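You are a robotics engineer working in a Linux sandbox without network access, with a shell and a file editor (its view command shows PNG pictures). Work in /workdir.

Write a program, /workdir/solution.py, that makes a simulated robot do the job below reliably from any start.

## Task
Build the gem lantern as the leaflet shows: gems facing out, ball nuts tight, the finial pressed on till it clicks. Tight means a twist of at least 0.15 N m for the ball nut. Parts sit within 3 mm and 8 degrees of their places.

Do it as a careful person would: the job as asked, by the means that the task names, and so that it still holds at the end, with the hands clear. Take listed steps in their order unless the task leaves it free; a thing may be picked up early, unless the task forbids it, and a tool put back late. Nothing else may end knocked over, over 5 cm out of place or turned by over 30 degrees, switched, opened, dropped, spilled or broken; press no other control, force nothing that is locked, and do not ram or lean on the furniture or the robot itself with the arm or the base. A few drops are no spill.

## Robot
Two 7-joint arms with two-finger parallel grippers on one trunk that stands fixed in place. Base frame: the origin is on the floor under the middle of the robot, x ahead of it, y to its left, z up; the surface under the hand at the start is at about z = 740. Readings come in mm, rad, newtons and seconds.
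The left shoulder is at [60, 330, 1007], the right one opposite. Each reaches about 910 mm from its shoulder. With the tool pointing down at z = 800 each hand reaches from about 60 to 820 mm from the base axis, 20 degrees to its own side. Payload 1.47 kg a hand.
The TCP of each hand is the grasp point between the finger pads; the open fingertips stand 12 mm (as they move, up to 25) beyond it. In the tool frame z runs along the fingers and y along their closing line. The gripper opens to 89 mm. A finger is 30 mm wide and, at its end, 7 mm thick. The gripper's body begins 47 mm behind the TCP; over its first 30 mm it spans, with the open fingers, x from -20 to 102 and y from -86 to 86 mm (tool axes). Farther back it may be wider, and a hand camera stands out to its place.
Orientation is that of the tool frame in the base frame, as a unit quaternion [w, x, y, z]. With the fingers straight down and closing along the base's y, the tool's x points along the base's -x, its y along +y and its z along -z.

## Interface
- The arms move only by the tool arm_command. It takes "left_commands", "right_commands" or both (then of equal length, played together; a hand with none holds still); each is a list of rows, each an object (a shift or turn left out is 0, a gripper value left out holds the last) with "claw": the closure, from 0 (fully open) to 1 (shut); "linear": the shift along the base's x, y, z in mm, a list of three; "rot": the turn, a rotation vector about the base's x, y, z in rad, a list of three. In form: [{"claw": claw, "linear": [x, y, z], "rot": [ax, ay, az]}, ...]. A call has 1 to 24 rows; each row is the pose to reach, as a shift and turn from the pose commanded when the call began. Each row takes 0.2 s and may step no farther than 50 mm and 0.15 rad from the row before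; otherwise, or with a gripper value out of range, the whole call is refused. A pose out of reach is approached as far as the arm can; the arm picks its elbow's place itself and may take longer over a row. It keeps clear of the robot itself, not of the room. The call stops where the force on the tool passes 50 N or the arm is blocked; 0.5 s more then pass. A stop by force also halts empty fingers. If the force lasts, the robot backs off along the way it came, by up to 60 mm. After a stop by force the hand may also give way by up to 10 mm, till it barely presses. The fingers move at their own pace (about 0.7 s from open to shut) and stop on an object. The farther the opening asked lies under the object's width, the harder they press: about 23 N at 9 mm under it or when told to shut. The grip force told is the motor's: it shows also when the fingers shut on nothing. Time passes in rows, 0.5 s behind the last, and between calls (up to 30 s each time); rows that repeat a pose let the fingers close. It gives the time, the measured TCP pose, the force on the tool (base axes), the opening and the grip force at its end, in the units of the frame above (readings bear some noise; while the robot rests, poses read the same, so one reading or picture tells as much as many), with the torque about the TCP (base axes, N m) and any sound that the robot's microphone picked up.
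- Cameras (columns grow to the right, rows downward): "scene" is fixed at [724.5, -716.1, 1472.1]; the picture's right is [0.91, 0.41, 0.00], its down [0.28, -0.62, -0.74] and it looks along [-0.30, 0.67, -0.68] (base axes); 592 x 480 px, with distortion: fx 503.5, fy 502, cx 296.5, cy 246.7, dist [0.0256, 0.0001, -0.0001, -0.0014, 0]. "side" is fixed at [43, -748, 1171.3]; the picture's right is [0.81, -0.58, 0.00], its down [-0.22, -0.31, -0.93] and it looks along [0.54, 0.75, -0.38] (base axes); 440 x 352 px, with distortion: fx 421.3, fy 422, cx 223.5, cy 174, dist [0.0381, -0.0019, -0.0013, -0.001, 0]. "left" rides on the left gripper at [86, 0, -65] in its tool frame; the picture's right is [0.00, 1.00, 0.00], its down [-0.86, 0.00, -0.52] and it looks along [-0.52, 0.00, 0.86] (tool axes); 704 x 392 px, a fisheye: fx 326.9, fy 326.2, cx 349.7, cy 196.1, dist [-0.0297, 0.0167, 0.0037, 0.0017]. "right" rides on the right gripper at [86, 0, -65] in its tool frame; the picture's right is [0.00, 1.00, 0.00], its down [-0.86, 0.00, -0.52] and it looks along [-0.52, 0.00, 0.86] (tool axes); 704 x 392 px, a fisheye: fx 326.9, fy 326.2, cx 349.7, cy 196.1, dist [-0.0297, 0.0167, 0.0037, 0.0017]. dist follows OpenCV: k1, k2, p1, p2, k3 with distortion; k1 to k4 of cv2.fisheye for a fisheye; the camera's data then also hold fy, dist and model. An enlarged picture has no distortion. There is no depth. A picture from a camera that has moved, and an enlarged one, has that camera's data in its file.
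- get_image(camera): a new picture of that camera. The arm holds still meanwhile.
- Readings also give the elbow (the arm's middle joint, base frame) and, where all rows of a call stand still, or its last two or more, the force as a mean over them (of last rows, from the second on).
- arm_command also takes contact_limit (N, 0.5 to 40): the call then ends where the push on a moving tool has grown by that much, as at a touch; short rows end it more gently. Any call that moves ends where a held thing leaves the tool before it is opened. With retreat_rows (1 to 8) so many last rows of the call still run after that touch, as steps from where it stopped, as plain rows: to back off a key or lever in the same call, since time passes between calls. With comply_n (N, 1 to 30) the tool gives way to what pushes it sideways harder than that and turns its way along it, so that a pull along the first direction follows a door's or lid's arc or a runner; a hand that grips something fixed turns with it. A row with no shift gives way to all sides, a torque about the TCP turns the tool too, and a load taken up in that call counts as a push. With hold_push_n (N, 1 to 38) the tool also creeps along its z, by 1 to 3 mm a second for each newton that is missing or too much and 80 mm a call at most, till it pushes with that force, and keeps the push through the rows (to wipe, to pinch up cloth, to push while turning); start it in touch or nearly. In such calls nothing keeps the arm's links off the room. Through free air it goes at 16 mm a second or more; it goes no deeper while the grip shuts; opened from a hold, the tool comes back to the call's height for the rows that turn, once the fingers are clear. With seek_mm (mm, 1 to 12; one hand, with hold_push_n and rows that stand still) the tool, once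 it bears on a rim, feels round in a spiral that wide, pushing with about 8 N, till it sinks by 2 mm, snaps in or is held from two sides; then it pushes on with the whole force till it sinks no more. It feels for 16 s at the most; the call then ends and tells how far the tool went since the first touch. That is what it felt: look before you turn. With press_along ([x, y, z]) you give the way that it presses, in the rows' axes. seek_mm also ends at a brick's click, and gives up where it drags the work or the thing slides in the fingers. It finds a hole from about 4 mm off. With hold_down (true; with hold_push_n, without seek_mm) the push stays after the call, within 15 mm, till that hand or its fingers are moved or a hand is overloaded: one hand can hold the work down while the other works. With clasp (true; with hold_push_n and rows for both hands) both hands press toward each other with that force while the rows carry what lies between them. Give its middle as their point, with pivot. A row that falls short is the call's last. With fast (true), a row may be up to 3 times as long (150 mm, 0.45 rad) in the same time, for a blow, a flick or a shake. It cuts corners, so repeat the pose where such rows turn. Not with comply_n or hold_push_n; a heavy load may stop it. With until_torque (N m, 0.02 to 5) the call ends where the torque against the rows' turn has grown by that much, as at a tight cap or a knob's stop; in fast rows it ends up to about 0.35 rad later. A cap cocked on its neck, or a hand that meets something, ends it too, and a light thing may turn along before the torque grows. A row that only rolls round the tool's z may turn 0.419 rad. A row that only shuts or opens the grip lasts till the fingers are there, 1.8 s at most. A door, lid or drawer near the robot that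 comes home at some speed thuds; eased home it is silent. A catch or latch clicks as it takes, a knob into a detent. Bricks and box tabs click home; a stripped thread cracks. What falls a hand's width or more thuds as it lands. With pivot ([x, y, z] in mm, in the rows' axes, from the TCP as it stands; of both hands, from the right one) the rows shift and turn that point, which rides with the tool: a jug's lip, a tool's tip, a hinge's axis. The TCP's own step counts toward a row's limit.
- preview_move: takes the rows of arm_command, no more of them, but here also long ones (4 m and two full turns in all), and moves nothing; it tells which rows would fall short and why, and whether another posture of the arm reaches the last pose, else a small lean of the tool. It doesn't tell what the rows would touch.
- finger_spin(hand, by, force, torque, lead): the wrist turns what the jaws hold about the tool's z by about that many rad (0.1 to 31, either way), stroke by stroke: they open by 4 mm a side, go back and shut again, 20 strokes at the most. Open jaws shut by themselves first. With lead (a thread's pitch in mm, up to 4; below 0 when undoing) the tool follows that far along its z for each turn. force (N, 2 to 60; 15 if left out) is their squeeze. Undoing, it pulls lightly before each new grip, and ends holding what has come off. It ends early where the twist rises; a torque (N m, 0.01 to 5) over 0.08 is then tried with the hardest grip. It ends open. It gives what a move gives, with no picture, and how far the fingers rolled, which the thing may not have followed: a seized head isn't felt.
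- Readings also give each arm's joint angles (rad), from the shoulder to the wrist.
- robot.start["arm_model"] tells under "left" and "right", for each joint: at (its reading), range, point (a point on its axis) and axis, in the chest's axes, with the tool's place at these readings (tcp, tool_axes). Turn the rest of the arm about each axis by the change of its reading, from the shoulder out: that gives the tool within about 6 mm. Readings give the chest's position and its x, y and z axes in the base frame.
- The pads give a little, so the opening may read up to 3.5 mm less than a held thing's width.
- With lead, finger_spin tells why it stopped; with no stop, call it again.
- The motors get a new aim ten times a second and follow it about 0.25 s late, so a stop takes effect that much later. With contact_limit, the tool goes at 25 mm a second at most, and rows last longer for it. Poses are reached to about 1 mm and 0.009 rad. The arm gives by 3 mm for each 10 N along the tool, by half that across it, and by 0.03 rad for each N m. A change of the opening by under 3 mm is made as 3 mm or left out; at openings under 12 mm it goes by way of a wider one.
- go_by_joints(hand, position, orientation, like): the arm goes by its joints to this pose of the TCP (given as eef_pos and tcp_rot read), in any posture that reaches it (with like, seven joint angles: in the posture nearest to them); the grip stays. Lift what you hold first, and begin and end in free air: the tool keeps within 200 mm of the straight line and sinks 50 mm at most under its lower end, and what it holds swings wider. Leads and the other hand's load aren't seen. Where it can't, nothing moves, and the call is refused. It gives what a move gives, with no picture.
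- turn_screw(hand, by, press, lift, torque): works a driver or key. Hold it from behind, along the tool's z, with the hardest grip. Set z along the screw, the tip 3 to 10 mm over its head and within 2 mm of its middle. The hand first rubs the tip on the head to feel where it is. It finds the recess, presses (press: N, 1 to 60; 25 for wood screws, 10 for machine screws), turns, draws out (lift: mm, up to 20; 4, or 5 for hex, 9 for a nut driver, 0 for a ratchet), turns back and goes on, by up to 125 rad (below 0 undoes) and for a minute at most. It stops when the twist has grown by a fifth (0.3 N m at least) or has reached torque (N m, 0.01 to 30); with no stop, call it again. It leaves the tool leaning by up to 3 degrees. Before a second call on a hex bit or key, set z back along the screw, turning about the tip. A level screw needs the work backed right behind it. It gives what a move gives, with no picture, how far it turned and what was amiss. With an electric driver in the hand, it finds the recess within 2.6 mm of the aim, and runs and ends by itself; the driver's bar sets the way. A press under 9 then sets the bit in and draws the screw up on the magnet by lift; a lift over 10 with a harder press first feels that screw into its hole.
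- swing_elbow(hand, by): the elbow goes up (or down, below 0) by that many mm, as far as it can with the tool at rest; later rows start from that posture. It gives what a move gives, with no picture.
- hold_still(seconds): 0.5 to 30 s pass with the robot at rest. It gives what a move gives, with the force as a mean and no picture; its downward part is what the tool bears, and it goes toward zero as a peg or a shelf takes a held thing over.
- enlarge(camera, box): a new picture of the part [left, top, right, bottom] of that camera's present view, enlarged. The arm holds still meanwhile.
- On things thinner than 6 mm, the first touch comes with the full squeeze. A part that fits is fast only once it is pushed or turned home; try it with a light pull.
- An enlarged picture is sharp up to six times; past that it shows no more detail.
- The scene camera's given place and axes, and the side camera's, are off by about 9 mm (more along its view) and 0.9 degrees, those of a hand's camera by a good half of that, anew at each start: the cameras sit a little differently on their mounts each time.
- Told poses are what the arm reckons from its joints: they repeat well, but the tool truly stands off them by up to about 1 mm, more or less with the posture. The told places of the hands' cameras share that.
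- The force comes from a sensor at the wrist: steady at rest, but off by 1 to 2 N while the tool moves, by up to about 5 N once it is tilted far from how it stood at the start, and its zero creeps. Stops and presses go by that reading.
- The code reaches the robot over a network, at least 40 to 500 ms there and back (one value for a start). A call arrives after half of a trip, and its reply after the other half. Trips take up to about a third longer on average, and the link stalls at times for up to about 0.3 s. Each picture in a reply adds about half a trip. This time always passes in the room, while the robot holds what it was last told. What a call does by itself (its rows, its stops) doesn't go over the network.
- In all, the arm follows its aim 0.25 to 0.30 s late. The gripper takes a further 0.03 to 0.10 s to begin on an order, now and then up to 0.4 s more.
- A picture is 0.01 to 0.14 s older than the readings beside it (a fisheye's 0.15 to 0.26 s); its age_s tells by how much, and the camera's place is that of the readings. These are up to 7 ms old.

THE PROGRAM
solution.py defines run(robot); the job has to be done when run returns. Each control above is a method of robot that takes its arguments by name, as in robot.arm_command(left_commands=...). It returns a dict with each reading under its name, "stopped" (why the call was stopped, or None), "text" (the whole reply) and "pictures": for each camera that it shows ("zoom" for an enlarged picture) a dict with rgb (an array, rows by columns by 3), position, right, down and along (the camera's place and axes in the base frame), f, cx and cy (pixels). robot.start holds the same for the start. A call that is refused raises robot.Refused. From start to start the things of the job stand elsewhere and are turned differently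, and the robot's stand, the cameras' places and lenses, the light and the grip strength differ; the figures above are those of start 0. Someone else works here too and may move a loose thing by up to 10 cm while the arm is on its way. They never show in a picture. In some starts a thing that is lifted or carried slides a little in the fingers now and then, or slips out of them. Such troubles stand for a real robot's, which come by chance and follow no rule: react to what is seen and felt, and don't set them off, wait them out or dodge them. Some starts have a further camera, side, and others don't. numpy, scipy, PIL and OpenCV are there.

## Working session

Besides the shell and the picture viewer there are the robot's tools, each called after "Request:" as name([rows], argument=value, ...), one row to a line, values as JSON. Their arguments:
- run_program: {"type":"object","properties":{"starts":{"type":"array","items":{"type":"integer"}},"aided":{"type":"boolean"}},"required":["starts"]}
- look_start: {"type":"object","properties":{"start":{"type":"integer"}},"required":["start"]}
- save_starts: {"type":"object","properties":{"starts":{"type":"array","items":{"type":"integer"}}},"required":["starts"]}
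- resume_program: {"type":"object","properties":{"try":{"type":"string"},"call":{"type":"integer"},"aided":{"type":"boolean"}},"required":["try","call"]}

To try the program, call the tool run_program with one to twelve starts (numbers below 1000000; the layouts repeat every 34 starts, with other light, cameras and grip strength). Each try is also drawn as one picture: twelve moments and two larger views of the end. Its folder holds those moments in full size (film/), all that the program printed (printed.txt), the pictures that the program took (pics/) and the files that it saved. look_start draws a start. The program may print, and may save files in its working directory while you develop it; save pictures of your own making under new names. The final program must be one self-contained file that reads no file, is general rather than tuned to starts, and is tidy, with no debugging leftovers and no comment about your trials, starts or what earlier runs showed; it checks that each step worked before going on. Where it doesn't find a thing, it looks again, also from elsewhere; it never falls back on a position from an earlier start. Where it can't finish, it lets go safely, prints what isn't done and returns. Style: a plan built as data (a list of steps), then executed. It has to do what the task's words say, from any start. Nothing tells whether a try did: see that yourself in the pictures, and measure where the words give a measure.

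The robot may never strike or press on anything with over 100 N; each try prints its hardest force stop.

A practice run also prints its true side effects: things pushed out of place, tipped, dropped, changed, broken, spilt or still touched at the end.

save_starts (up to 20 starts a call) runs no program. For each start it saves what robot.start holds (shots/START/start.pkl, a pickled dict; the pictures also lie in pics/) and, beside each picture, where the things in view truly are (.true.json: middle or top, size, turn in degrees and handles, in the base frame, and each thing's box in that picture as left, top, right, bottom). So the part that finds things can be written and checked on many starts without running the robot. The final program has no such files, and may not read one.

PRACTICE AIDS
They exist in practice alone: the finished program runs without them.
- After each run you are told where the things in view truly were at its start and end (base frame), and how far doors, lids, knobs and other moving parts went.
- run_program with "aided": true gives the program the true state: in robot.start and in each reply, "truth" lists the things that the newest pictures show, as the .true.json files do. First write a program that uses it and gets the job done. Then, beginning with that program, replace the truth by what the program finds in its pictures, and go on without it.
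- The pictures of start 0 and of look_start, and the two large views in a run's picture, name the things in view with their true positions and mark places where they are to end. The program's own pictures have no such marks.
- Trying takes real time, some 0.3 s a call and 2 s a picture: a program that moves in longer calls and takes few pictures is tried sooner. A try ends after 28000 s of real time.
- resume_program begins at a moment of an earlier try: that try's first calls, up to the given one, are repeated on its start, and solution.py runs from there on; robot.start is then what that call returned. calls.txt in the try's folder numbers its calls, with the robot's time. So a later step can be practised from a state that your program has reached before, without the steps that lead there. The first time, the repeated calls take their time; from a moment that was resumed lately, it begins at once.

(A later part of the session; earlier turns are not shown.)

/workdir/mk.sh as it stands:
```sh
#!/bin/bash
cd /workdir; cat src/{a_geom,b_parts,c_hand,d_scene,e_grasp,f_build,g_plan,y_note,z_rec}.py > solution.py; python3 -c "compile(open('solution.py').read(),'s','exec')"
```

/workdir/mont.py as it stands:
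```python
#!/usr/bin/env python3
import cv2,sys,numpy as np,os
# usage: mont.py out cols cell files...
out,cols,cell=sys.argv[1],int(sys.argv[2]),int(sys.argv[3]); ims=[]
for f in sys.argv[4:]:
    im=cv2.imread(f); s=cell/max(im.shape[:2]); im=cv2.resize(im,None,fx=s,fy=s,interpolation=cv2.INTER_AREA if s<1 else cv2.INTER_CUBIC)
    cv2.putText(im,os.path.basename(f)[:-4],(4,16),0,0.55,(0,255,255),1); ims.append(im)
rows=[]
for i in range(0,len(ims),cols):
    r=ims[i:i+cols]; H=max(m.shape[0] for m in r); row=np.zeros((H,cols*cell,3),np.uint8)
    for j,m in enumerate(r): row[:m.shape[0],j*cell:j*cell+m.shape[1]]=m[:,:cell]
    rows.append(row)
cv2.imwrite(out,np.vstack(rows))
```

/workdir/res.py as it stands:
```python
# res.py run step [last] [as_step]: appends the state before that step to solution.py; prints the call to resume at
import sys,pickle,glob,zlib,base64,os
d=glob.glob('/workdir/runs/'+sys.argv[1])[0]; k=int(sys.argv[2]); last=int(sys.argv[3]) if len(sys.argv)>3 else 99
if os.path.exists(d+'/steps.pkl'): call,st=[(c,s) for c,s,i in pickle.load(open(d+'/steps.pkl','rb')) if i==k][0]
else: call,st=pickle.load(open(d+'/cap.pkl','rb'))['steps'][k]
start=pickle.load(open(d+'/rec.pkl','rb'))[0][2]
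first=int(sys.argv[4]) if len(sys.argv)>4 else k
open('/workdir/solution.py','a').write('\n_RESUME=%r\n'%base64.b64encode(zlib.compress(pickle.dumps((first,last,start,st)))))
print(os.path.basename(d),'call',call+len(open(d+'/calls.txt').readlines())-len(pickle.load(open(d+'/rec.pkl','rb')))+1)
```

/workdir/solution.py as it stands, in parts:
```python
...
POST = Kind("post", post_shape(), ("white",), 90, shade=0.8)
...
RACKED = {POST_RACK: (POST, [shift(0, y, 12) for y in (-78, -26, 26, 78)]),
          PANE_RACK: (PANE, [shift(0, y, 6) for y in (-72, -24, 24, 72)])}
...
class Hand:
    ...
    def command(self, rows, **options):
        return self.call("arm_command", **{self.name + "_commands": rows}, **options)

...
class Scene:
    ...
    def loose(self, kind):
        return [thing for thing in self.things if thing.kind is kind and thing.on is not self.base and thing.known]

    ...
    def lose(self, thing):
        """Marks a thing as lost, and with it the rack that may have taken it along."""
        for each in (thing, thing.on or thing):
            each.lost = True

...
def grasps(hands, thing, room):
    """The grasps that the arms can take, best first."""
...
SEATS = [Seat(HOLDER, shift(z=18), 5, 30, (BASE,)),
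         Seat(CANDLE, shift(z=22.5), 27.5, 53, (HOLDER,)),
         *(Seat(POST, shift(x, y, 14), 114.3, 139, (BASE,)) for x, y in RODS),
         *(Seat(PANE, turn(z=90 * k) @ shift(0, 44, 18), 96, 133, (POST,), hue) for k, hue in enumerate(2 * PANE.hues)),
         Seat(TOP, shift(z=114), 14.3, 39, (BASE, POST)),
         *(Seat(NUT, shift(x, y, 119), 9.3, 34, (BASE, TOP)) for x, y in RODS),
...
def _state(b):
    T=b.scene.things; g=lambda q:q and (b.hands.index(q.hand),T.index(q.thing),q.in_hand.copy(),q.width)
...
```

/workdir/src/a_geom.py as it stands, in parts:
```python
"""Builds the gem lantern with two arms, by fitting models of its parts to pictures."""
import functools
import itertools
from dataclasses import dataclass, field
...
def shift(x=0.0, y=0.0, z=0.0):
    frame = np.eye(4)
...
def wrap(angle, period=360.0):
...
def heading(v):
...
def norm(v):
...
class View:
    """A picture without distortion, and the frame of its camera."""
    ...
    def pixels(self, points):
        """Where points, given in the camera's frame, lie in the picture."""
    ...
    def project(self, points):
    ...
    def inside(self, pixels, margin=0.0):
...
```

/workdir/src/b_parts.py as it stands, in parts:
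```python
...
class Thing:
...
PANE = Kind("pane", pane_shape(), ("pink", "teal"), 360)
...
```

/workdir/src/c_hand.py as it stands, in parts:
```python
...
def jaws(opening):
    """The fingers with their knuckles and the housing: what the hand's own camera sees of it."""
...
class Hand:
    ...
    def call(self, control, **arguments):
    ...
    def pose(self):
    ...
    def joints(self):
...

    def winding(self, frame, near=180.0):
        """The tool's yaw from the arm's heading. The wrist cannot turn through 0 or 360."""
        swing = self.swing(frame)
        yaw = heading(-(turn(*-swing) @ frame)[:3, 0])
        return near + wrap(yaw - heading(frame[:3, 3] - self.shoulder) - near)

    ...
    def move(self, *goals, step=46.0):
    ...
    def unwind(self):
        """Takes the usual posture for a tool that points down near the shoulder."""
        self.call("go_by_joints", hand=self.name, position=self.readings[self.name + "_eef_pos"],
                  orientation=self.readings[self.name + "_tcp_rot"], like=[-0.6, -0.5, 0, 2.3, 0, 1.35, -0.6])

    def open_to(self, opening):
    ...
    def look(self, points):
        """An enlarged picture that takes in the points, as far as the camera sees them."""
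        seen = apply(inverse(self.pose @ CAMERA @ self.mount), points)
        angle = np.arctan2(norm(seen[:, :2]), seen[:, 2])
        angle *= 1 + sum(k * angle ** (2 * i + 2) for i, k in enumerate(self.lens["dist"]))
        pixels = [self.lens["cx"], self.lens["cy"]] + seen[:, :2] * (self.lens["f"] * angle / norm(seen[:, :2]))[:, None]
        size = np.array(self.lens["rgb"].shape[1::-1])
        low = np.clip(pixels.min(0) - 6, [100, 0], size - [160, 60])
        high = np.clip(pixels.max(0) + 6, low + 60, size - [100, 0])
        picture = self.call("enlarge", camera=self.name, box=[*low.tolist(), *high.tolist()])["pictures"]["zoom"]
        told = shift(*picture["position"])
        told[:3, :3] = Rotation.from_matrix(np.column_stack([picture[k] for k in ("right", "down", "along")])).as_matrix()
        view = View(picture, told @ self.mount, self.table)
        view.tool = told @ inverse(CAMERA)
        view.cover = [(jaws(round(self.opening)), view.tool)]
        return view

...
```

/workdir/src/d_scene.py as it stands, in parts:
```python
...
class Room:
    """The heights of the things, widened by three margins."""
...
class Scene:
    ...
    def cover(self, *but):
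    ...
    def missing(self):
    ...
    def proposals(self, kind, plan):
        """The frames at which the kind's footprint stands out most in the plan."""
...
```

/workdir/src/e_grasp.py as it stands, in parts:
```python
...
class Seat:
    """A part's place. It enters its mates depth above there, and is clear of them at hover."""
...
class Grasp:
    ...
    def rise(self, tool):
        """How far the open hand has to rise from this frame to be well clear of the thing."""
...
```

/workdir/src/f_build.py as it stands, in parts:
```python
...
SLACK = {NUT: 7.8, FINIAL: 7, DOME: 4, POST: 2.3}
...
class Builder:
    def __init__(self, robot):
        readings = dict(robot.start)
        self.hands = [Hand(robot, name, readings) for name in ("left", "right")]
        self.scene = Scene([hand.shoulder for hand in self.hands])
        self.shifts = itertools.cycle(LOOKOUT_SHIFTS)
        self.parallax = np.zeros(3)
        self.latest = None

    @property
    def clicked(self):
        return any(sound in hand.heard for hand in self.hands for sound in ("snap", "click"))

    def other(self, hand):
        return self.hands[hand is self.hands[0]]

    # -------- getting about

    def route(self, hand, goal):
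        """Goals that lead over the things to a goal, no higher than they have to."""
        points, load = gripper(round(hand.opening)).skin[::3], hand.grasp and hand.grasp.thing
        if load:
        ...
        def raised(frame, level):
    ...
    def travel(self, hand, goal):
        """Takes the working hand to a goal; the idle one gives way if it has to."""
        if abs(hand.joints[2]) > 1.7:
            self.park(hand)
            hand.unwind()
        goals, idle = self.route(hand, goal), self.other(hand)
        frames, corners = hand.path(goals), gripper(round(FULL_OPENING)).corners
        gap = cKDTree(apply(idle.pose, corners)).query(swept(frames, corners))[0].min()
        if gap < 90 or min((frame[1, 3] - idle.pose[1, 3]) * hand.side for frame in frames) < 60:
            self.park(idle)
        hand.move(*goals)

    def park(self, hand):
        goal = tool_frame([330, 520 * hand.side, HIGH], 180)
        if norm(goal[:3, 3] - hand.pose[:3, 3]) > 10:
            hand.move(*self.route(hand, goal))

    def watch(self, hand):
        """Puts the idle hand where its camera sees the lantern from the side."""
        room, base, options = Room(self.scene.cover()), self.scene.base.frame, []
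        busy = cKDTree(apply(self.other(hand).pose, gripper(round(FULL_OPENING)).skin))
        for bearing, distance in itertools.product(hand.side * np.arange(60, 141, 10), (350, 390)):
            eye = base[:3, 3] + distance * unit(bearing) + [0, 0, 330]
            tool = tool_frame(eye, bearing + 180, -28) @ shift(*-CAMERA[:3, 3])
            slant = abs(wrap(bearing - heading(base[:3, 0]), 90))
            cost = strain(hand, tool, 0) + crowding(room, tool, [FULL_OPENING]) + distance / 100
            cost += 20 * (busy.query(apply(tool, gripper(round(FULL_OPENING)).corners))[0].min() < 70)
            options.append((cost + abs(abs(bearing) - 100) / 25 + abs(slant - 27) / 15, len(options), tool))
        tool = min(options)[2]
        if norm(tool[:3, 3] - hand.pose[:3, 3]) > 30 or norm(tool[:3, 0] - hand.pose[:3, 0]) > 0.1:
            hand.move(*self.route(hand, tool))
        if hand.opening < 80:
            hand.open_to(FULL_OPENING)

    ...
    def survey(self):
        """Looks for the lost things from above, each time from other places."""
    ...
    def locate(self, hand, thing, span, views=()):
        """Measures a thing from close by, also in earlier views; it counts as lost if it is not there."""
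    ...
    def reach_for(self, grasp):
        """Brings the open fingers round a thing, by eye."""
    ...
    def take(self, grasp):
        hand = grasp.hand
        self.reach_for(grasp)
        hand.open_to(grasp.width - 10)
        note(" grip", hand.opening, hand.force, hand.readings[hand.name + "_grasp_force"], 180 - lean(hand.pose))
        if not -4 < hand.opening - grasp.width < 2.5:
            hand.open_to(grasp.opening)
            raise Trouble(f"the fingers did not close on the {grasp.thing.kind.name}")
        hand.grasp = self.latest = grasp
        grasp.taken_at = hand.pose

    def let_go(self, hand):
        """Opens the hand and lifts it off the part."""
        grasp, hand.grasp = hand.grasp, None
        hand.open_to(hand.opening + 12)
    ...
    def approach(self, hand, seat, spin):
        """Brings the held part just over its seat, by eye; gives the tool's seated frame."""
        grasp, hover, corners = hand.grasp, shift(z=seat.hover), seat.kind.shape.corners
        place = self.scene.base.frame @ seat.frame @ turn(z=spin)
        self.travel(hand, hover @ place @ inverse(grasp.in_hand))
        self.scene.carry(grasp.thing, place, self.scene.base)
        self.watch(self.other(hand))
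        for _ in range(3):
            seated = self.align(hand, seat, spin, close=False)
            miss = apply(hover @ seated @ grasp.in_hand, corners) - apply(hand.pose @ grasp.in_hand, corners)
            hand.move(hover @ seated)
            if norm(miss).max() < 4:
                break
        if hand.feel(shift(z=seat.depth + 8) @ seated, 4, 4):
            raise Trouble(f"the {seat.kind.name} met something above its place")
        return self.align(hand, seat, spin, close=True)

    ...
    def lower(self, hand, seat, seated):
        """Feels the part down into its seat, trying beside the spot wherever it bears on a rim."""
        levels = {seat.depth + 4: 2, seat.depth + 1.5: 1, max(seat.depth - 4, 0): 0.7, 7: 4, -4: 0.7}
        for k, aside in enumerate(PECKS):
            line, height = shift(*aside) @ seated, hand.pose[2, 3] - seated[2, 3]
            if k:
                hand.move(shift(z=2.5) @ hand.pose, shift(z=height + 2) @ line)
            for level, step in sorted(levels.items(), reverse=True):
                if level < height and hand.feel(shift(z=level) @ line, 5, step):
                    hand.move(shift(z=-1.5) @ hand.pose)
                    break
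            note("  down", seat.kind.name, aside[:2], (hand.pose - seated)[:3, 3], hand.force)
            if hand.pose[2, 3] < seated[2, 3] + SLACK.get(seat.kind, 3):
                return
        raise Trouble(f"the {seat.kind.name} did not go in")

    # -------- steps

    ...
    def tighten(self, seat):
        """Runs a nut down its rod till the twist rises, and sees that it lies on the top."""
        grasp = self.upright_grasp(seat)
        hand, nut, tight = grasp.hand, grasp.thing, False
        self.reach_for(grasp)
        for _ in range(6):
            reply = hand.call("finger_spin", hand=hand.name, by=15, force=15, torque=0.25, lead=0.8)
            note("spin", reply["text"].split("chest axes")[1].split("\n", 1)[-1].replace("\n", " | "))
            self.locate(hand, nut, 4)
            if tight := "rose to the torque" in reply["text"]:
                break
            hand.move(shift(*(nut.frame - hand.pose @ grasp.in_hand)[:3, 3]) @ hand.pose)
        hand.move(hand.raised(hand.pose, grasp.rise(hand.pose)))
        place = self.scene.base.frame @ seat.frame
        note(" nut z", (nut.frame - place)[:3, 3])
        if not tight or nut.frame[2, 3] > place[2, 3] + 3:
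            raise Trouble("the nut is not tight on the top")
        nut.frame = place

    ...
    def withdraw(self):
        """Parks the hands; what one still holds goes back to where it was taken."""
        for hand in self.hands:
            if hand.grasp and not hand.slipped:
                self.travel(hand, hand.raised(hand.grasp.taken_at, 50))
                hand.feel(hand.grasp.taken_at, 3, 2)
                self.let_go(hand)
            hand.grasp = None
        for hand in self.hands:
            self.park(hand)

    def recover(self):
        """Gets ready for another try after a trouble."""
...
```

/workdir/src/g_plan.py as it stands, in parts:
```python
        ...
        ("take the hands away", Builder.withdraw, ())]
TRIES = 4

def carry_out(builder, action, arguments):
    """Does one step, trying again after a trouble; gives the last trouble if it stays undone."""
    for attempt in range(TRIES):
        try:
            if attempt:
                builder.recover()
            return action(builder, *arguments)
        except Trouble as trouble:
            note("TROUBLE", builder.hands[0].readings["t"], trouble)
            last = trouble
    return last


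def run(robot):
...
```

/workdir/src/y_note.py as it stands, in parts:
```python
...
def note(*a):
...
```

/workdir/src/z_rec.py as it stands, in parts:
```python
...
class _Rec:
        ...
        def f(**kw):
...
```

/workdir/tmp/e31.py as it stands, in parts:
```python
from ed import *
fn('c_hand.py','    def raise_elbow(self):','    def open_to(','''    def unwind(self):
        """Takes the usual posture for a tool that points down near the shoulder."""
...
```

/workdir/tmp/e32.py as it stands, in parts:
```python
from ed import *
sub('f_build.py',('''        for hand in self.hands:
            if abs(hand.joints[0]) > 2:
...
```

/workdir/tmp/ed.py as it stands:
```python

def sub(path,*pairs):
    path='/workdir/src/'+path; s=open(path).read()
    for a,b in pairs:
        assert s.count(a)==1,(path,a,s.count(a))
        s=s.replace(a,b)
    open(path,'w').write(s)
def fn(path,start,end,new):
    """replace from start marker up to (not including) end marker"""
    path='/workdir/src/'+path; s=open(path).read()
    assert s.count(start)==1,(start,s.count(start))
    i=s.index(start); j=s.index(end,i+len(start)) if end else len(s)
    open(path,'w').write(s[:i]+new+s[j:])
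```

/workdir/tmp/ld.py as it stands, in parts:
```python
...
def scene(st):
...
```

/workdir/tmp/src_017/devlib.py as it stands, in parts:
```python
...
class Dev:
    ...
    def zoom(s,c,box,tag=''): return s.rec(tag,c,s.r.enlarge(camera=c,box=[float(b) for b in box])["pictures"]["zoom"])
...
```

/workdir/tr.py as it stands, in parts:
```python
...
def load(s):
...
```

```bash
cd /workdir && cp -r src tmp/src_026 && cd tmp && cat > p1.py <<'E'
from ed import *
sub('a_geom.py',('import functools\n','import contextlib\nimport functools\n'))
sub('c_hand.py',
('''    def winding(self, frame, near=180.0):''','''    @property
    def wound(self):
        return abs(self.joints[2]) > 1.7

    def winding(self, frame, near=180.0):'''),
('''        """Takes the usual posture for a tool that points down near the shoulder."""
        self.call("go_by_joints", hand=self.name, position=self.readings[self.name + "_eef_pos"],
                  orientation=self.readings[self.name + "_tcp_rot"], like=[-0.6, -0.5, 0, 2.3, 0, 1.35, -0.6])
''','''        """Takes the usual posture for a tool that points down near the shoulder, if there is a way to it."""
        self.call("swing_elbow", hand=self.name, by=400)
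        with contextlib.suppress(Trouble):
            self.call("go_by_joints", hand=self.name, position=self.readings[self.name + "_eef_pos"],
                      orientation=self.readings[self.name + "_tcp_rot"], like=[-0.6, -0.5, 0, 2.3, 0, 1.35, -0.6])
'''),
('''        low = np.clip(pixels.min(0) - 6, [100, 0], size - [160, 60])
        high = np.clip(pixels.max(0) + 6, low + 60, size - [100, 0])
''','''        margin = np.maximum(6, (100 - np.ptp(pixels, axis=0)) / 2)
        low = np.clip(pixels.min(0) - margin, [100, 0], size - [160, 60])
        high = np.clip(pixels.max(0) + margin, low + 60, size - [100, 0])
'''))
sub('f_build.py',
('''        if abs(hand.joints[2]) > 1.7:
            self.park(hand)
            hand.unwind()
''','''        if hand.wound:
            self.park(hand)
'''),
('''            hand.move(*self.route(hand, goal))

    def watch(self, hand):
        """Puts the idle hand where its camera sees the lantern from the side."""
        room, base, options = Room(self.scene.cover()), self.scene.base.frame, []
''','''            hand.move(*self.route(hand, goal))
        if hand.wound:
            hand.unwind()

    def watch(self, hand, seat):
        """Puts the idle hand where its camera sees a seat from the side, and a pane there not edge on."""
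        if hand.wound:
            self.park(hand)
        room, base, options = Room(self.scene.cover()), self.scene.base.frame, []
        place = base @ seat.frame
'''),
('''            options.append((cost + abs(abs(bearing) - 100) / 25 + abs(slant - 27) / 15, len(options), tool))
''','''            cost += 5 * (seat.kind is PANE and abs(wrap(heading((tool - place)[:3, 3]) - heading(place[:3, 0]), 180)) < 22)
            cost += abs(abs(bearing) - BEARINGS[self.attempt]) / 25 + abs(slant - 27) / 15
            options.append((cost, len(options), tool))
'''),
('self.watch(self.other(hand))','self.watch(self.other(hand), seat)'),
('''WIDE = ''','''BEARINGS = (100, 65, 135, 85, 115)
WIDE = '''),
('''        self.latest = None
''','''        self.latest, self.attempt = None, 0
'''),
('''            if hand.pose[2, 3] < seated[2, 3] + SLACK.get(seat.kind, 3):
                return
''','''            if hand.pose[2, 3] < seated[2, 3] + SLACK.get(seat.kind, 3):
                return
            if hand.pose[2, 3] > seated[2, 3] + seat.depth + 4:
                break
'''),
('''        self.reach_for(grasp)
        for _ in range(6):
            reply = hand.call("finger_spin", hand=hand.name, by=15, force=15, torque=0.25, lead=0.8)
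            note("spin", reply["text"].split("chest axes")[1].split("\\n", 1)[-1].replace("\\n", " | "))
            self.locate(hand, nut, 4)
            if tight := "rose to the torque" in reply["text"]:
                break
            hand.move(shift(*(nut.frame - hand.pose @ grasp.in_hand)[:3, 3]) @ hand.pose)
        hand.move(hand.raised(hand.pose, grasp.rise(hand.pose)))
''','''        for _ in range(6):
            self.reach_for(grasp)
            reply = hand.call("finger_spin", hand=hand.name, by=15, force=15, torque=0.21, lead=0.8)
            note("spin", reply["text"].split("chest axes")[1].split("\\n", 1)[-1].replace("\\n", " | "))
            hand.move(grasp.above)
            if tight := "rose to the torque" in reply["text"]:
                break
        self.inspect_nut
'''),
('''                hand.grasp = None
        if self.scene.missing():
            self.survey()''','''                hand.grasp = None
        for hand in sorted(self.hands, key=lambda hand: hand.pose[2, 3], reverse=True):
            self.park(hand)
        if self.scene.missing():
            self.survey()'''))
sub('g_plan.py',('TRIES = 4','TRIES = len(BEARINGS)'),('''    for attempt in range(TRIES):
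        try:
            if attempt:''','''    for builder.attempt in range(TRIES):
        try:
            if builder.attempt:'''))
E
python3 p1.py; grep -n "nut z" ../runs/026_*/notes.txt | awk '{$1="";print}' | tr '\n' ' ' | cut -c1-1500
```

```text
 nut z [-0.19 2.69 0.15]  nut z [-0.28 0.56 1.01]  nut z [-1.74 -0.37 -0.32]  nut z [ 0.29 -1.69 1.09]  nut z [-0.35 -0.3 0.85]  nut z [ 0.7 1.59 -0.45]  nut z [-0.36 0.23 -0.57]  nut z [-0.09 -1.9 -1.41]  nut z [ 0.24 -2.31 -0.48]  nut z [-2.51 0.59 -0.14]  nut z [-2.76 -1.66 -0.52]  nut z [-0.7 -0.75 -0.18]  nut z [ 1.53 0.55 -0.37]  nut z [-0.98 0.15 -0.37]  nut z [-0.19 -0.18 1.1 ]  nut z [ 1.59 -1.23 0.34]  nut z [ 1.11 1.42 -0.01]  nut z [-0.65 0.91 0.89]  nut z [-2.7 0.34 0.08]  nut z [ 0.07 -0.26 0.24]  nut z [0.18 1.52 0.11]  nut z [-0.84 -1.41 0.43]  nut z [-2.8 -0.91 0.46]  nut z [-1.6 -0.72 0.26]  nut z [ 0.65 -1.19 0.19]  nut z [-2.19 2.26 1.6 ]  nut z [-1.9 0.07 1.36]  nut z [-0.67 -0.68 1.2 ]  nut z [0.34 0.57 1.29]  nut z [-1.82 1.67 -0.29]  nut z [-1.35 0.16 -0.43]  nut z [-0.38 -0.83 -0.06]  nut z [-0.56 1.12 -0.42] 
```

```bash
cd /workdir/tmp && python3 - <<'E'
from ed import *
sub('f_build.py',("        self.inspect_nut\n","        self.locate(hand, nut, 4)\n"))
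E
cd .. && cat > src/x_drop.py <<'E'

import pickle as _pk, random as _rnd
def _save(b,name,views,extra=None):
    _pk.dump(dict(state=_state(b),views=[(cv2.imencode('.png',v.rgb)[1],v.f,v.centre,v.frame,v.table.copy(),v.tool) for v in views],extra=extra),open(name+'.pkl','wb'))
def drop(b,kind,height,tag):
    sc=b.scene
    seat=[s for s in SEATS if s.kind is kind][0]
    opts=[g for t in sc.loose(kind) if t.on or kind not in (PANE,POST) for g in grasps(b.hands,t,Room(sc.cover(t)))[:1]]
    g=_rnd.Random(tag).choice(opts); b.take(g); h=g.hand
    h.grasp=None
    n=max(1,round(height/14))
    h.command([{'linear':[0,0,14*k],**({'claw':1-(g.width+8)/88.8} if k>=n else {})} for k in range(1,12)])
    sc.lose(g.thing)
    got=[]; up=sc.update; sc.update=got.extend
    b.survey(); sc.update=up
    r=h.robot.get_image(camera='scene'); tr=[t for t in r.get('truth',[]) if kind.name in t['name']]
    note('drop',tag,kind.name,height,g.thing.middle,[(t['centre'],t['yaw'],t.get('tilt')) for t in tr])
    _save(b,tag,got,dict(thing=sc.things.index(g.thing),truth=tr))
    h.robot.enlarge(camera='scene',box=[250,80,560,330])
    if g.thing.on: g.thing.on.lost=False
def drops(b,*items):
    for k,(kind,height) in enumerate(items):
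        try: drop(b,kind,height,'drop%d%s%d'%(k,kind.name,height))
        except Trouble as e:
            note('TROUBLE',e)
            for t in b.scene.things:
                if t.kind in RACKED: t.lost=False
TRIES=1
E
./mk.sh; cat src/x_drop.py >> solution.py; echo "PLAN[25]=('x',drops,((PANE,50),(POST,60),(NUT,90),(PANE,80),(POST,100),(NUT,120),(PANE,110),(NUT,70),(DOME,90),(NUT,100)))" >> solution.py; python3 res.py 026_start144 5 99 25
```

```text
026_start144 call 155
```

Request:
resume_program(try="026_start144", call=155, aided=true)

```text
start 144: the program ran to its end; ended at 1182 s after 530 calls; force stops 0; side effects: ln pane on the floor; picture: runs/028_start144/film.png
truly, at the start (base frame, mm): lantern base middle [626.0, 157.0, 804.0], turned 71.0 degrees; grooved post middle [397.0, 465.0, 802.0], turned -85.0 degrees; gem pane middle [392.0, 338.0, 793.0], turned -97.0 degrees; grooved post middle [449.0, 469.0, 802.0], turned -85.0 degrees; gem pane middle [440.0, 332.0, 793.0], turned -97.0 degrees; grooved post middle [500.0, 474.0, 802.0], turned -85.0 degrees; gem pane middle [535.0, 321.0, 793.0], turned -97.0 degrees; grooved post middle [552.0, 478.0, 802.0], turned -85.0 degrees; gem pane middle [488.0, 327.0, 793.0], turned -97.0 degrees; votive holder middle [655.0, -106.0, 756.0], turned -143.0 degrees; votive candle middle [755.0, -269.0, 779.0], turned -6.0 degrees; lantern top middle [466.0, 127.0, 749.0], turned -2.0 degrees; lantern dome middle [730.0, -199.0, 762.0], turned -8.0 degrees; ball nut middle [736.0, -77.0, 752.0], turned -3.0 degrees; ball nut middle [594.0, -253.0, 752.0], turned -27.0 degrees; ball nut middle [460.0, -177.0, 752.0], turned 154.0 degrees
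truly, at the end (base frame, mm): lantern base middle [626.0, 157.0, 804.0], turned 71.0 degrees; grooved post middle [397.0, 464.0, 802.0], turned -85.0 degrees; gem pane middle [-96.0, 458.0, 3.0], turned 107.0 degrees; grooved post middle [449.0, 469.0, 802.0], turned -86.0 degrees; gem pane middle [438.0, 333.0, 793.0], turned -97.0 degrees; grooved post middle [500.0, 474.0, 802.0], turned -83.0 degrees; gem pane middle [510.0, 327.0, 797.0], turned -97.0 degrees; grooved post middle [552.0, 478.0, 802.0], turned -85.0 degrees; gem pane middle [484.0, 327.0, 793.0], turned -97.0 degrees; votive holder middle [627.0, 156.0, 774.0], turned -71.0 degrees; votive candle middle [626.0, 156.0, 801.0], turned 80.0 degrees; lantern top middle [466.0, 127.0, 749.0], turned -2.0 degrees; lantern dome middle [729.0, -204.0, 762.0], turned -11.0 degrees; ball nut middle [788.0, -45.0, 752.0], turned -60.0 degrees; ball nut middle [594.0, -253.0, 752.0], turned -47.0 degrees; ball nut middle [447.0, -217.0, 752.0], turned -178.0 degrees
The lantern is built.
```

```bash
cd /workdir && grep "^drop\|TROUBLE" runs/028_start144/notes.txt | cut -c1-420; python3 - <<'E'
import glob,json
fs=[f for f in sorted(glob.glob('/workdir/runs/028_start144/pics/*zoom.json'),key=lambda s:int(s.split('/')[-1].split('_')[0])) if json.load(open(f))['position'][2]>1400]
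print(len(fs)); import subprocess; subprocess.run(['python3','mont.py','tmp/m.jpg','4','420']+[f[:-4]+'png' for f in fs])
E
```

```text
drop drop0pane50 pane 50 [392.03 338.25 793.07] [([-96.0, 458.0, 3.0], 107.0, 90), ([440.0, 333.0, 793.0], -97.0, 2), ([535.0, 321.0, 793.0], -97.0, 2), ([487.0, 327.0, 793.0], -97.0, 2)]
drop drop1post60 post 60 [449.03 469.25 801.91] [([397.0, 465.0, 802.0], -85.0, 0), ([449.0, 469.0, 802.0], -86.0, 0), ([500.0, 474.0, 802.0], -85.0, 0), ([552.0, 478.0, 802.0], -85.0, 0)]
drop drop2nut90 nut 90 [738.41  61.17 751.84] [([736.0, -77.0, 752.0], -3.0, 0), ([594.0, -253.0, 752.0], -27.0, 0), ([460.0, -177.0, 752.0], 154.0, 0)]
drop drop3pane80 pane 80 [534.6  321.34 793.62] [([-96.0, 458.0, 3.0], 107.0, 90), ([439.0, 333.0, 793.0], -97.0, 2), ([512.0, 326.0, 797.0], -97.0, 33), ([486.0, 327.0, 793.0], -97.0, 4)]
drop drop4post100 post 100 [500.3  473.8  801.77] [([397.0, 464.0, 802.0], -85.0, 0), ([449.0, 469.0, 802.0], -86.0, 0), ([500.0, 474.0, 802.0], -83.0, 0), ([552.0, 478.0, 802.0], -85.0, 0)]
drop drop5nut120 nut 120 [ 594.37 -252.33  752.22] [([736.0, -77.0, 752.0], -3.0, 0), ([594.0, -253.0, 752.0], -47.0, 0), ([460.0, -177.0, 752.0], 154.0, 0)]
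TROUBLE the fingers met something on their way to the pane
drop drop7nut70 nut 70 [ 460.88 -175.97  752.45] [([736.0, -77.0, 752.0], -3.0, 0), ([594.0, -253.0, 752.0], -47.0, 0), ([447.0, -217.0, 752.0], -178.0, 180)]
drop drop8dome90 dome 90 [ 731.6  -197.53  762.42] [([729.0, -204.0, 762.0], -11.0, 0)]
drop drop9nut100 nut 100 [735.54 -76.01 752.01] [([788.0, -45.0, 752.0], -60.0, 90), ([594.0, -253.0, 752.0], -47.0, 0), ([447.0, -217.0, 752.0], -178.0, 180)]
0Traceback (most recent call last):
  File "/workdir/mont.py", line 13, in <module>
    cv2.imwrite(out,np.vstack(rows))
                    ~~~~~~~~~^^^^^^
    return _nx.concatenate(arrs, 0, dtype=dtype, casting=casting)
           ~~~~~~~~~~~~~~~^^^^^^^^^^^^^^^^^^^^^^^^^^^^^^^^^^^^^^^
ValueError: need at least one array to concatenate
```

View /workdir/tmp/m.jpg

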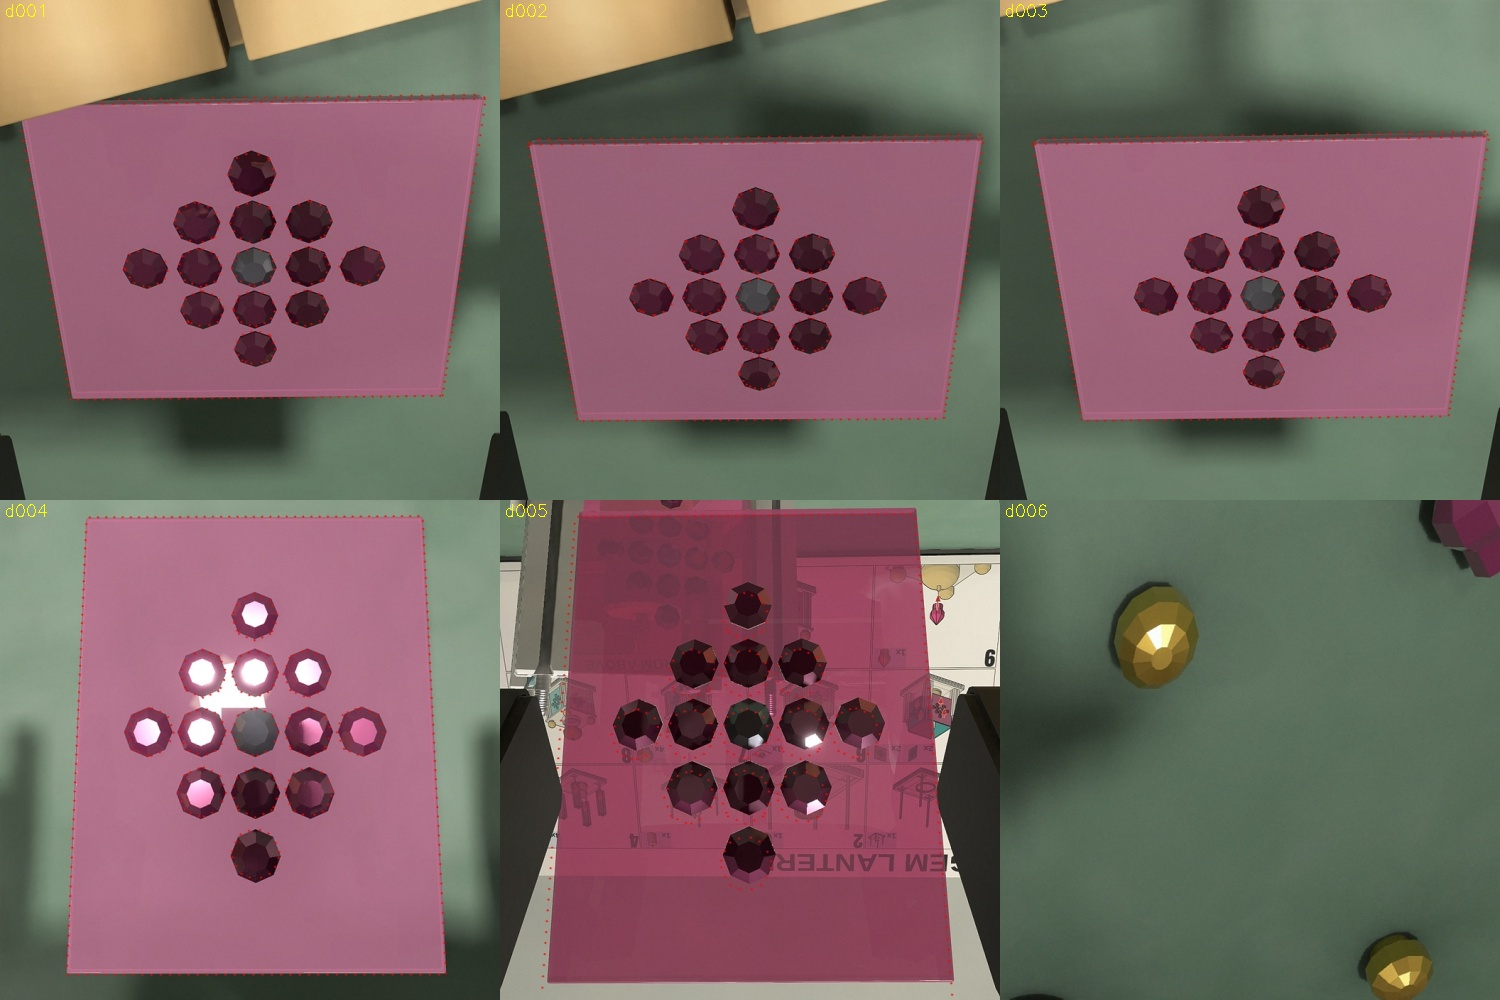

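```bash
cd /workdir; ls runs/028_start144 | head -30 | tr '\n' ' '; ls runs/028_start144/pics | wc -l; ls runs/028_start144/pics | tail -5; cat tmp/ld.py
```

```text
calls.txt d001.jpg d002.jpg d003.jpg d004.jpg d005.jpg d006.jpg d007.jpg d008.jpg d009.jpg d010.jpg d011.jpg d012.jpg d013.jpg d014.jpg d015.jpg d016.jpg d017.jpg d018.jpg d019.jpg drop0pane50.pkl drop1post60.pkl drop2nut90.pkl drop3pane80.pkl drop4post100.pkl drop5nut120.pkl drop7nut70.pkl drop8dome90.pkl drop9nut100.pkl film 298
733_zoom.png
735_scene.json
735_scene.png
736_zoom.json
736_zoom.png
import sys,pickle,glob,numpy as np
sys.path.insert(0,'/workdir')
import solution as S, dbg
def scene(st):
    sc=S.Scene([np.array([60,330,1007.]),np.array([60,-330,1007.])])
    for t,(n,f,on,lost,hue) in zip(sc.things,st['things']):
        assert t.kind.name==n; t.frame=f.copy(); t.on=None if on is None else sc.things[on]; t.lost=lost; t.hue=hue
    sc.bare=np.unpackbits(st['bare'])[:sc.bare.size].reshape(sc.bare.shape)
    return sc
def view(d):
    v=S.View(dict(rgb=d['rgb'],f=d['f'],cx=d['centre'][0]+.5,cy=d['centre'][1]+.5),d['frame'],d['table']); v.tool=d['tool']; v.cover=[(S.jaws(round(d['opening'])),v.tool)]; return v
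def cap(run): return pickle.load(open(glob.glob(f'/workdir/runs/{run}')[0]+'/cap.pkl','rb'))
from scipy.spatial.transform import Rotation
import cv2
class Run:
    def __init__(s,run):
        s.dir=glob.glob(f'/workdir/runs/{run}')[0]; s.log=pickle.load(open(s.dir+'/rec.pkl','rb')); s.steps=pickle.load(open(s.dir+'/steps.pkl','rb'))
        files=sorted(glob.glob(s.dir+'/pics/*zoom.png'),key=lambda f:int(f.split('/')[-1].split('_')[0]))
        s.looks=[i for i,(n,k,r) in enumerate(s.log) if n=='enlarge' and not isinstance(r,str)]
        s.file=dict(zip(s.looks,files[-len(s.looks):]))
    def step(s,k): return [(c,st) for c,st,i in s.steps if i==k][0]
    def view(s,i):
        name=s.log[i][1]['camera']; p=s.log[i][2]['pictures']['zoom']; mount,table,_=s.steps[-1][1]['hands'][name=='right']
        told=S.shift(*p['position']); told[:3,:3]=Rotation.from_matrix(np.column_stack([p[k] for k in ('right','down','along')])).as_matrix()
        op=next(s.log[j][2][name+'_gripper_width'] for j in range(i,-1,-1) if isinstance(s.log[j][2],dict) and name+'_gripper_width' in s.log[j][2])
        v=S.View(dict(p,rgb=cv2.imread(s.file[i])[...,::-1]),told@mount,table); v.tool=told@S.inverse(S.CAMERA); v.cover=[(S.jaws(round(op)),v.tool)]; v.name=name
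        return v
```

```bash
cd /workdir && ./mk.sh && cat >> tmp/ld.py <<'E'
def drop(path):
    d=pickle.load(open(glob.glob('/workdir/runs/'+path)[0],'rb')); sc=scene(d['state']); vs=[]
    for png,f,c,frame,table,tool in d['views']:
        v=S.View(dict(rgb=cv2.imdecode(png,1),f=f,cx=c[0]+.5,cy=c[1]+.5),frame,table); v.tool=tool; v.cover=[(S.jaws(89),tool)]; vs.append(v)
    return sc,vs,sc.things[d['extra']['thing']],d['extra']
def crop(v,p,r=90,size=380):
    c=v.project(np.array([p],float))[0]; k=v.f*r/np.linalg.norm(v.frame[:3,3]-p)
    M=np.array([[size/2/k,0,size/2-c[0]*size/2/k],[0,size/2/k,size/2-c[1]*size/2/k]])
    return cv2.warpAffine(v.rgb[...,::-1],M,(size,size),flags=cv2.INTER_CUBIC)
def near(vs,p,n=4):
    return sorted([v for v in vs if v.inside(v.project(np.array([p],float)),20)[0]],key=lambda v:np.linalg.norm(v.frame[:3,3]-p))[:n]
E
cd tmp && python3 - <<'E'
from ld import *
rows=[]
for f,p,r in (('028*/drop3*',[512,326,797],110),('028*/drop9*',[788,-45,752],30),('028*/drop9*',[447,-217,752],30)):
    sc,vs,t,e=drop(f); ims=[crop(v,p,r) for v in near(vs,p)]; ims+=[0*ims[0]]*(4-len(ims)); rows.append(np.hstack(ims))
cv2.imwrite('m.jpg',np.vstack(rows)); print(vs[0].f,vs[0].size)
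E
```

```text
400.3 [704 704]
```

View /workdir/tmp/m.jpg

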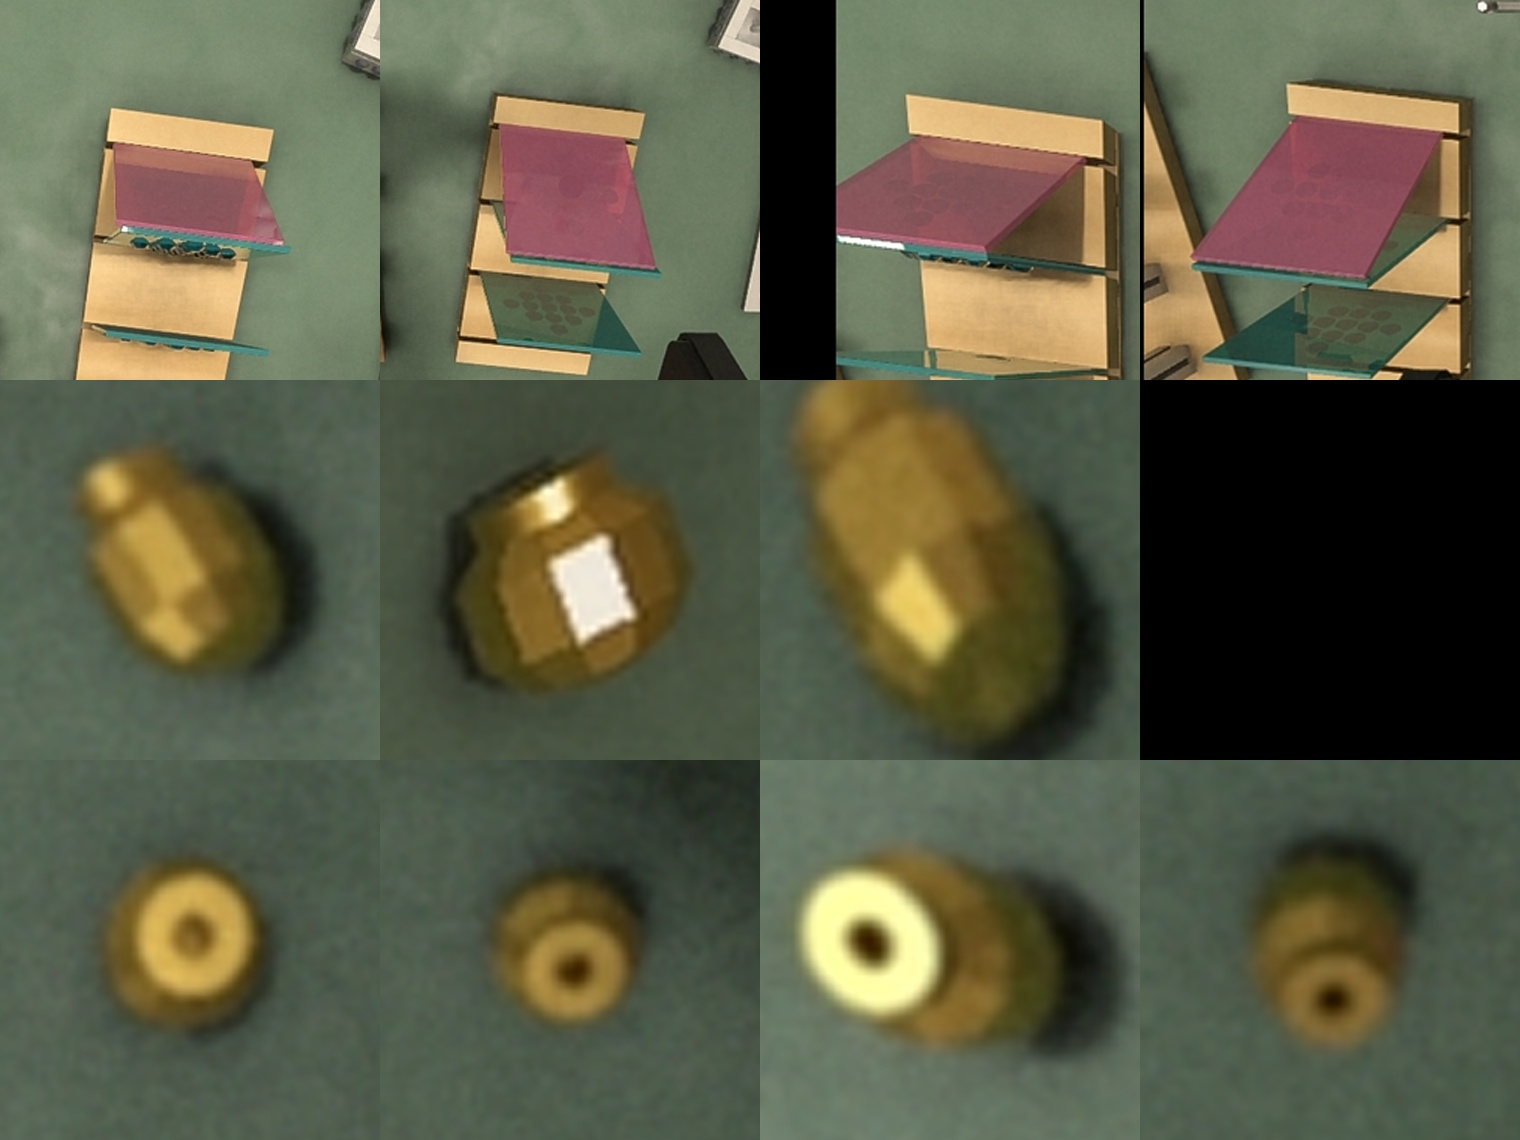

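```bash
cd /workdir
for d in runs/026_start1{39,40,44,45,46,47,49,54}; do grep -h "^finial\|finial\| grip" $d/notes.txt | awk '/^finial/{print} /plan finial/{f=1} f' | cut -c1-110 | head -9 | sed 's/see finial//; s/  */ /g' | tr '\n' ';'; echo; done | cut -c1-620
```

```text
finial [((0.73), (0.92), [652.0, -385.0], 90)];plan finial 10.32 right None; right [ 651.14 -375.3 749.5 ] [-1.35 10.05 0. ] 90.0 0.62 d101; right [ 652.53 -383.12 749.56] [ 1.39 -7.82 0.06] 90.0 0.83 d102; grip 21.6 [-0.1 -0.6 0.2] 28.1 45.0;TROUBLE 1727.8 the fingers did not close on the finial;plan finial 10.41 right None; right [ 646.83 -381.43 749.56] [-5.7 1.7 0. ] 90.0 0.94 d103; right [ 645.4 -380.58 749.41] [-1.43 0.85 -0.14] 90.0 0.99 d104;
finial [((0.71), (0.91), [505.0, 26.0], 90)];plan finial inf left [470. -57.]; left [507.41 25.51 749.5 ] [ 1.97 -0.01 0. ] 90.0 0.72 d107; left [506.73 25. 750.66] [-0.67 -0.51 1.16] 90.0 0.74 d108; grip 20.8 [-0.1 -1.1 -1.6] 25.6 15.17; set finial [0. 0.32 1.45]; left [473.7 -57.14 749.5 ] [ 3.7 -0.14 0. ] 90.0 0.98 d109;plan finial 9.99 right None; right [474.14 -54.82 749.5 ] [0.44 2.32 0. ] 90.0 0.99 d110;
finial [((0.65), (0.94), [435.0, -291.0], 90)];plan finial 9.63 left None; left [ 432.91 -292.5 749.5 ] [-2.09 -1.15 0. ] 90.0 0.77 d107; left [ 434.68 -292.34 747.95] [ 1.77 0.16 -1.55] 90.0 0.84 d108; grip 20.8 [ 0.4 -0.4 1.1] 27.5 54.83; down finial [0. 0.] [0.22 0.95 0.69] [0.4 3. 3.5]; left [625.02 157.43 901.76] [-0.24 0.18 -0.93] 0.0 0.97 d112; left [625.66 157.09 902.69] [ 0.4 -0.16 0. ] 0.0 0.96 d113; left [625.95 156.95 902.61] [ 0.3 -0.14 -0.08] 0.0 0.96 d114;
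finial [((0.68), (0.96), [389.0, -186.0], 90)];plan finial 10.31 right None; right [ 390.73 -183.8 749.5 ] [1.78 1.81 0. ] 90.0 0.71 d102; right [ 386.37 -183.79 749.71] [-4.36 0.01 0.21] 90.0 0.86 d103; grip 21.9 [ 0.3 0.9 -1.1] 27.8 45.01;TROUBLE 1686.8 the fingers did not close on the finial;plan finial 10.25 right None; right [ 387.23 -186.34 749.71] [ 0.86 -2.55 0. ] 90.0 0.94 d104; right [ 386.79 -187.82 749.62] [-0.45 -1.48 -0.09] 90.0 1.0 d105;
finial [((0.73), (0.96), [702.0, -235.0], 90)];plan finial inf right [420. -95.]; right [ 701.26 -235.48 749.5 ] [-0.34 0.01 0. ] 90.0 0.78 d104; right [ 700.79 -237.19 748.24] [-0.48 -1.71 -1.26] 90.0 0.8 d105; grip 20.8 [ 1.5 -0.8 1.4] 21.7 0.58; set finial [ 0.5 0.1 -0.86]; right [416.72 -92.83 749.5 ] [-3.28 2.17 0. ] 90.0 0.98 d106;plan finial 9.82 left None; left [416.71 -92.5 749.5 ] [-0.02 0.33 0. ] 90.0 0.95 d107;
finial [((0.64), (0.97), [599.0, -298.0], 90)];plan finial 10.31 left None; left [ 599.29 -299.91 749.5 ] [ 0.29 -2.14 0. ] 90.0 0.77 d109; left [ 599.45 -299.95 747.95] [ 0.16 -0.04 -1.55] 90.0 0.81 d110; grip 21.2 [-0.5 0. 0.6] 28.1 54.89; down finial [0. 0.] [ 0.6 -0.23 0.94] [0.2 0.5 3.9]; left [620.23 120.44 900.3 ] [-0.35 -0.36 -1.09] 0.0 0.97 d114; left [621.77 121.12 901.39] [1.19 0.31 0. ] 0.0 0.94 d115; left [621.99 120.51 901.41] [ 0.22 -0.61 0.02] 0.0 0.97 d116;
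finial [((0.59), (0.94), [379.0, -317.0], 90)];plan finial 10.51 left None; left [ 377.45 -319.76 749.5 ] [-1.91 -2.96 0. ] 90.0 0.6 d102; left [ 376.87 -318.07 748.36] [-0.57 1.69 -1.14] 90.0 0.96 d103; grip 20.8 [-1.6 0.6 -0.2] 27.2 45.01;plan finial 10.51 left None;plan finial 10.51 left None;plan finial 10.51 left None;
finial [((0.68), (0.96), [542.0, -250.0], 90)];plan finial 9.72 right None; right [ 538.38 -248.23 749.5 ] [-3.25 1.61 0. ] 90.0 0.71 d102; right [ 534.03 -250.31 749.92] [-4.35 -2.08 0.42] 90.0 0.73 d103; grip 21.9 [ 0.4 -0.8 -0.1] 27.5 45.12;TROUBLE 1856.6 the fingers did not close on the finial;plan finial 9.91 right None; right [ 537.84 -251.91 749.92] [ 3.81 -1.6 0. ] 90.0 0.95 d104; right [ 538.85 -251.81 749.74] [ 1. 0.09 -0.18] 90.0 1.0 d105;
```

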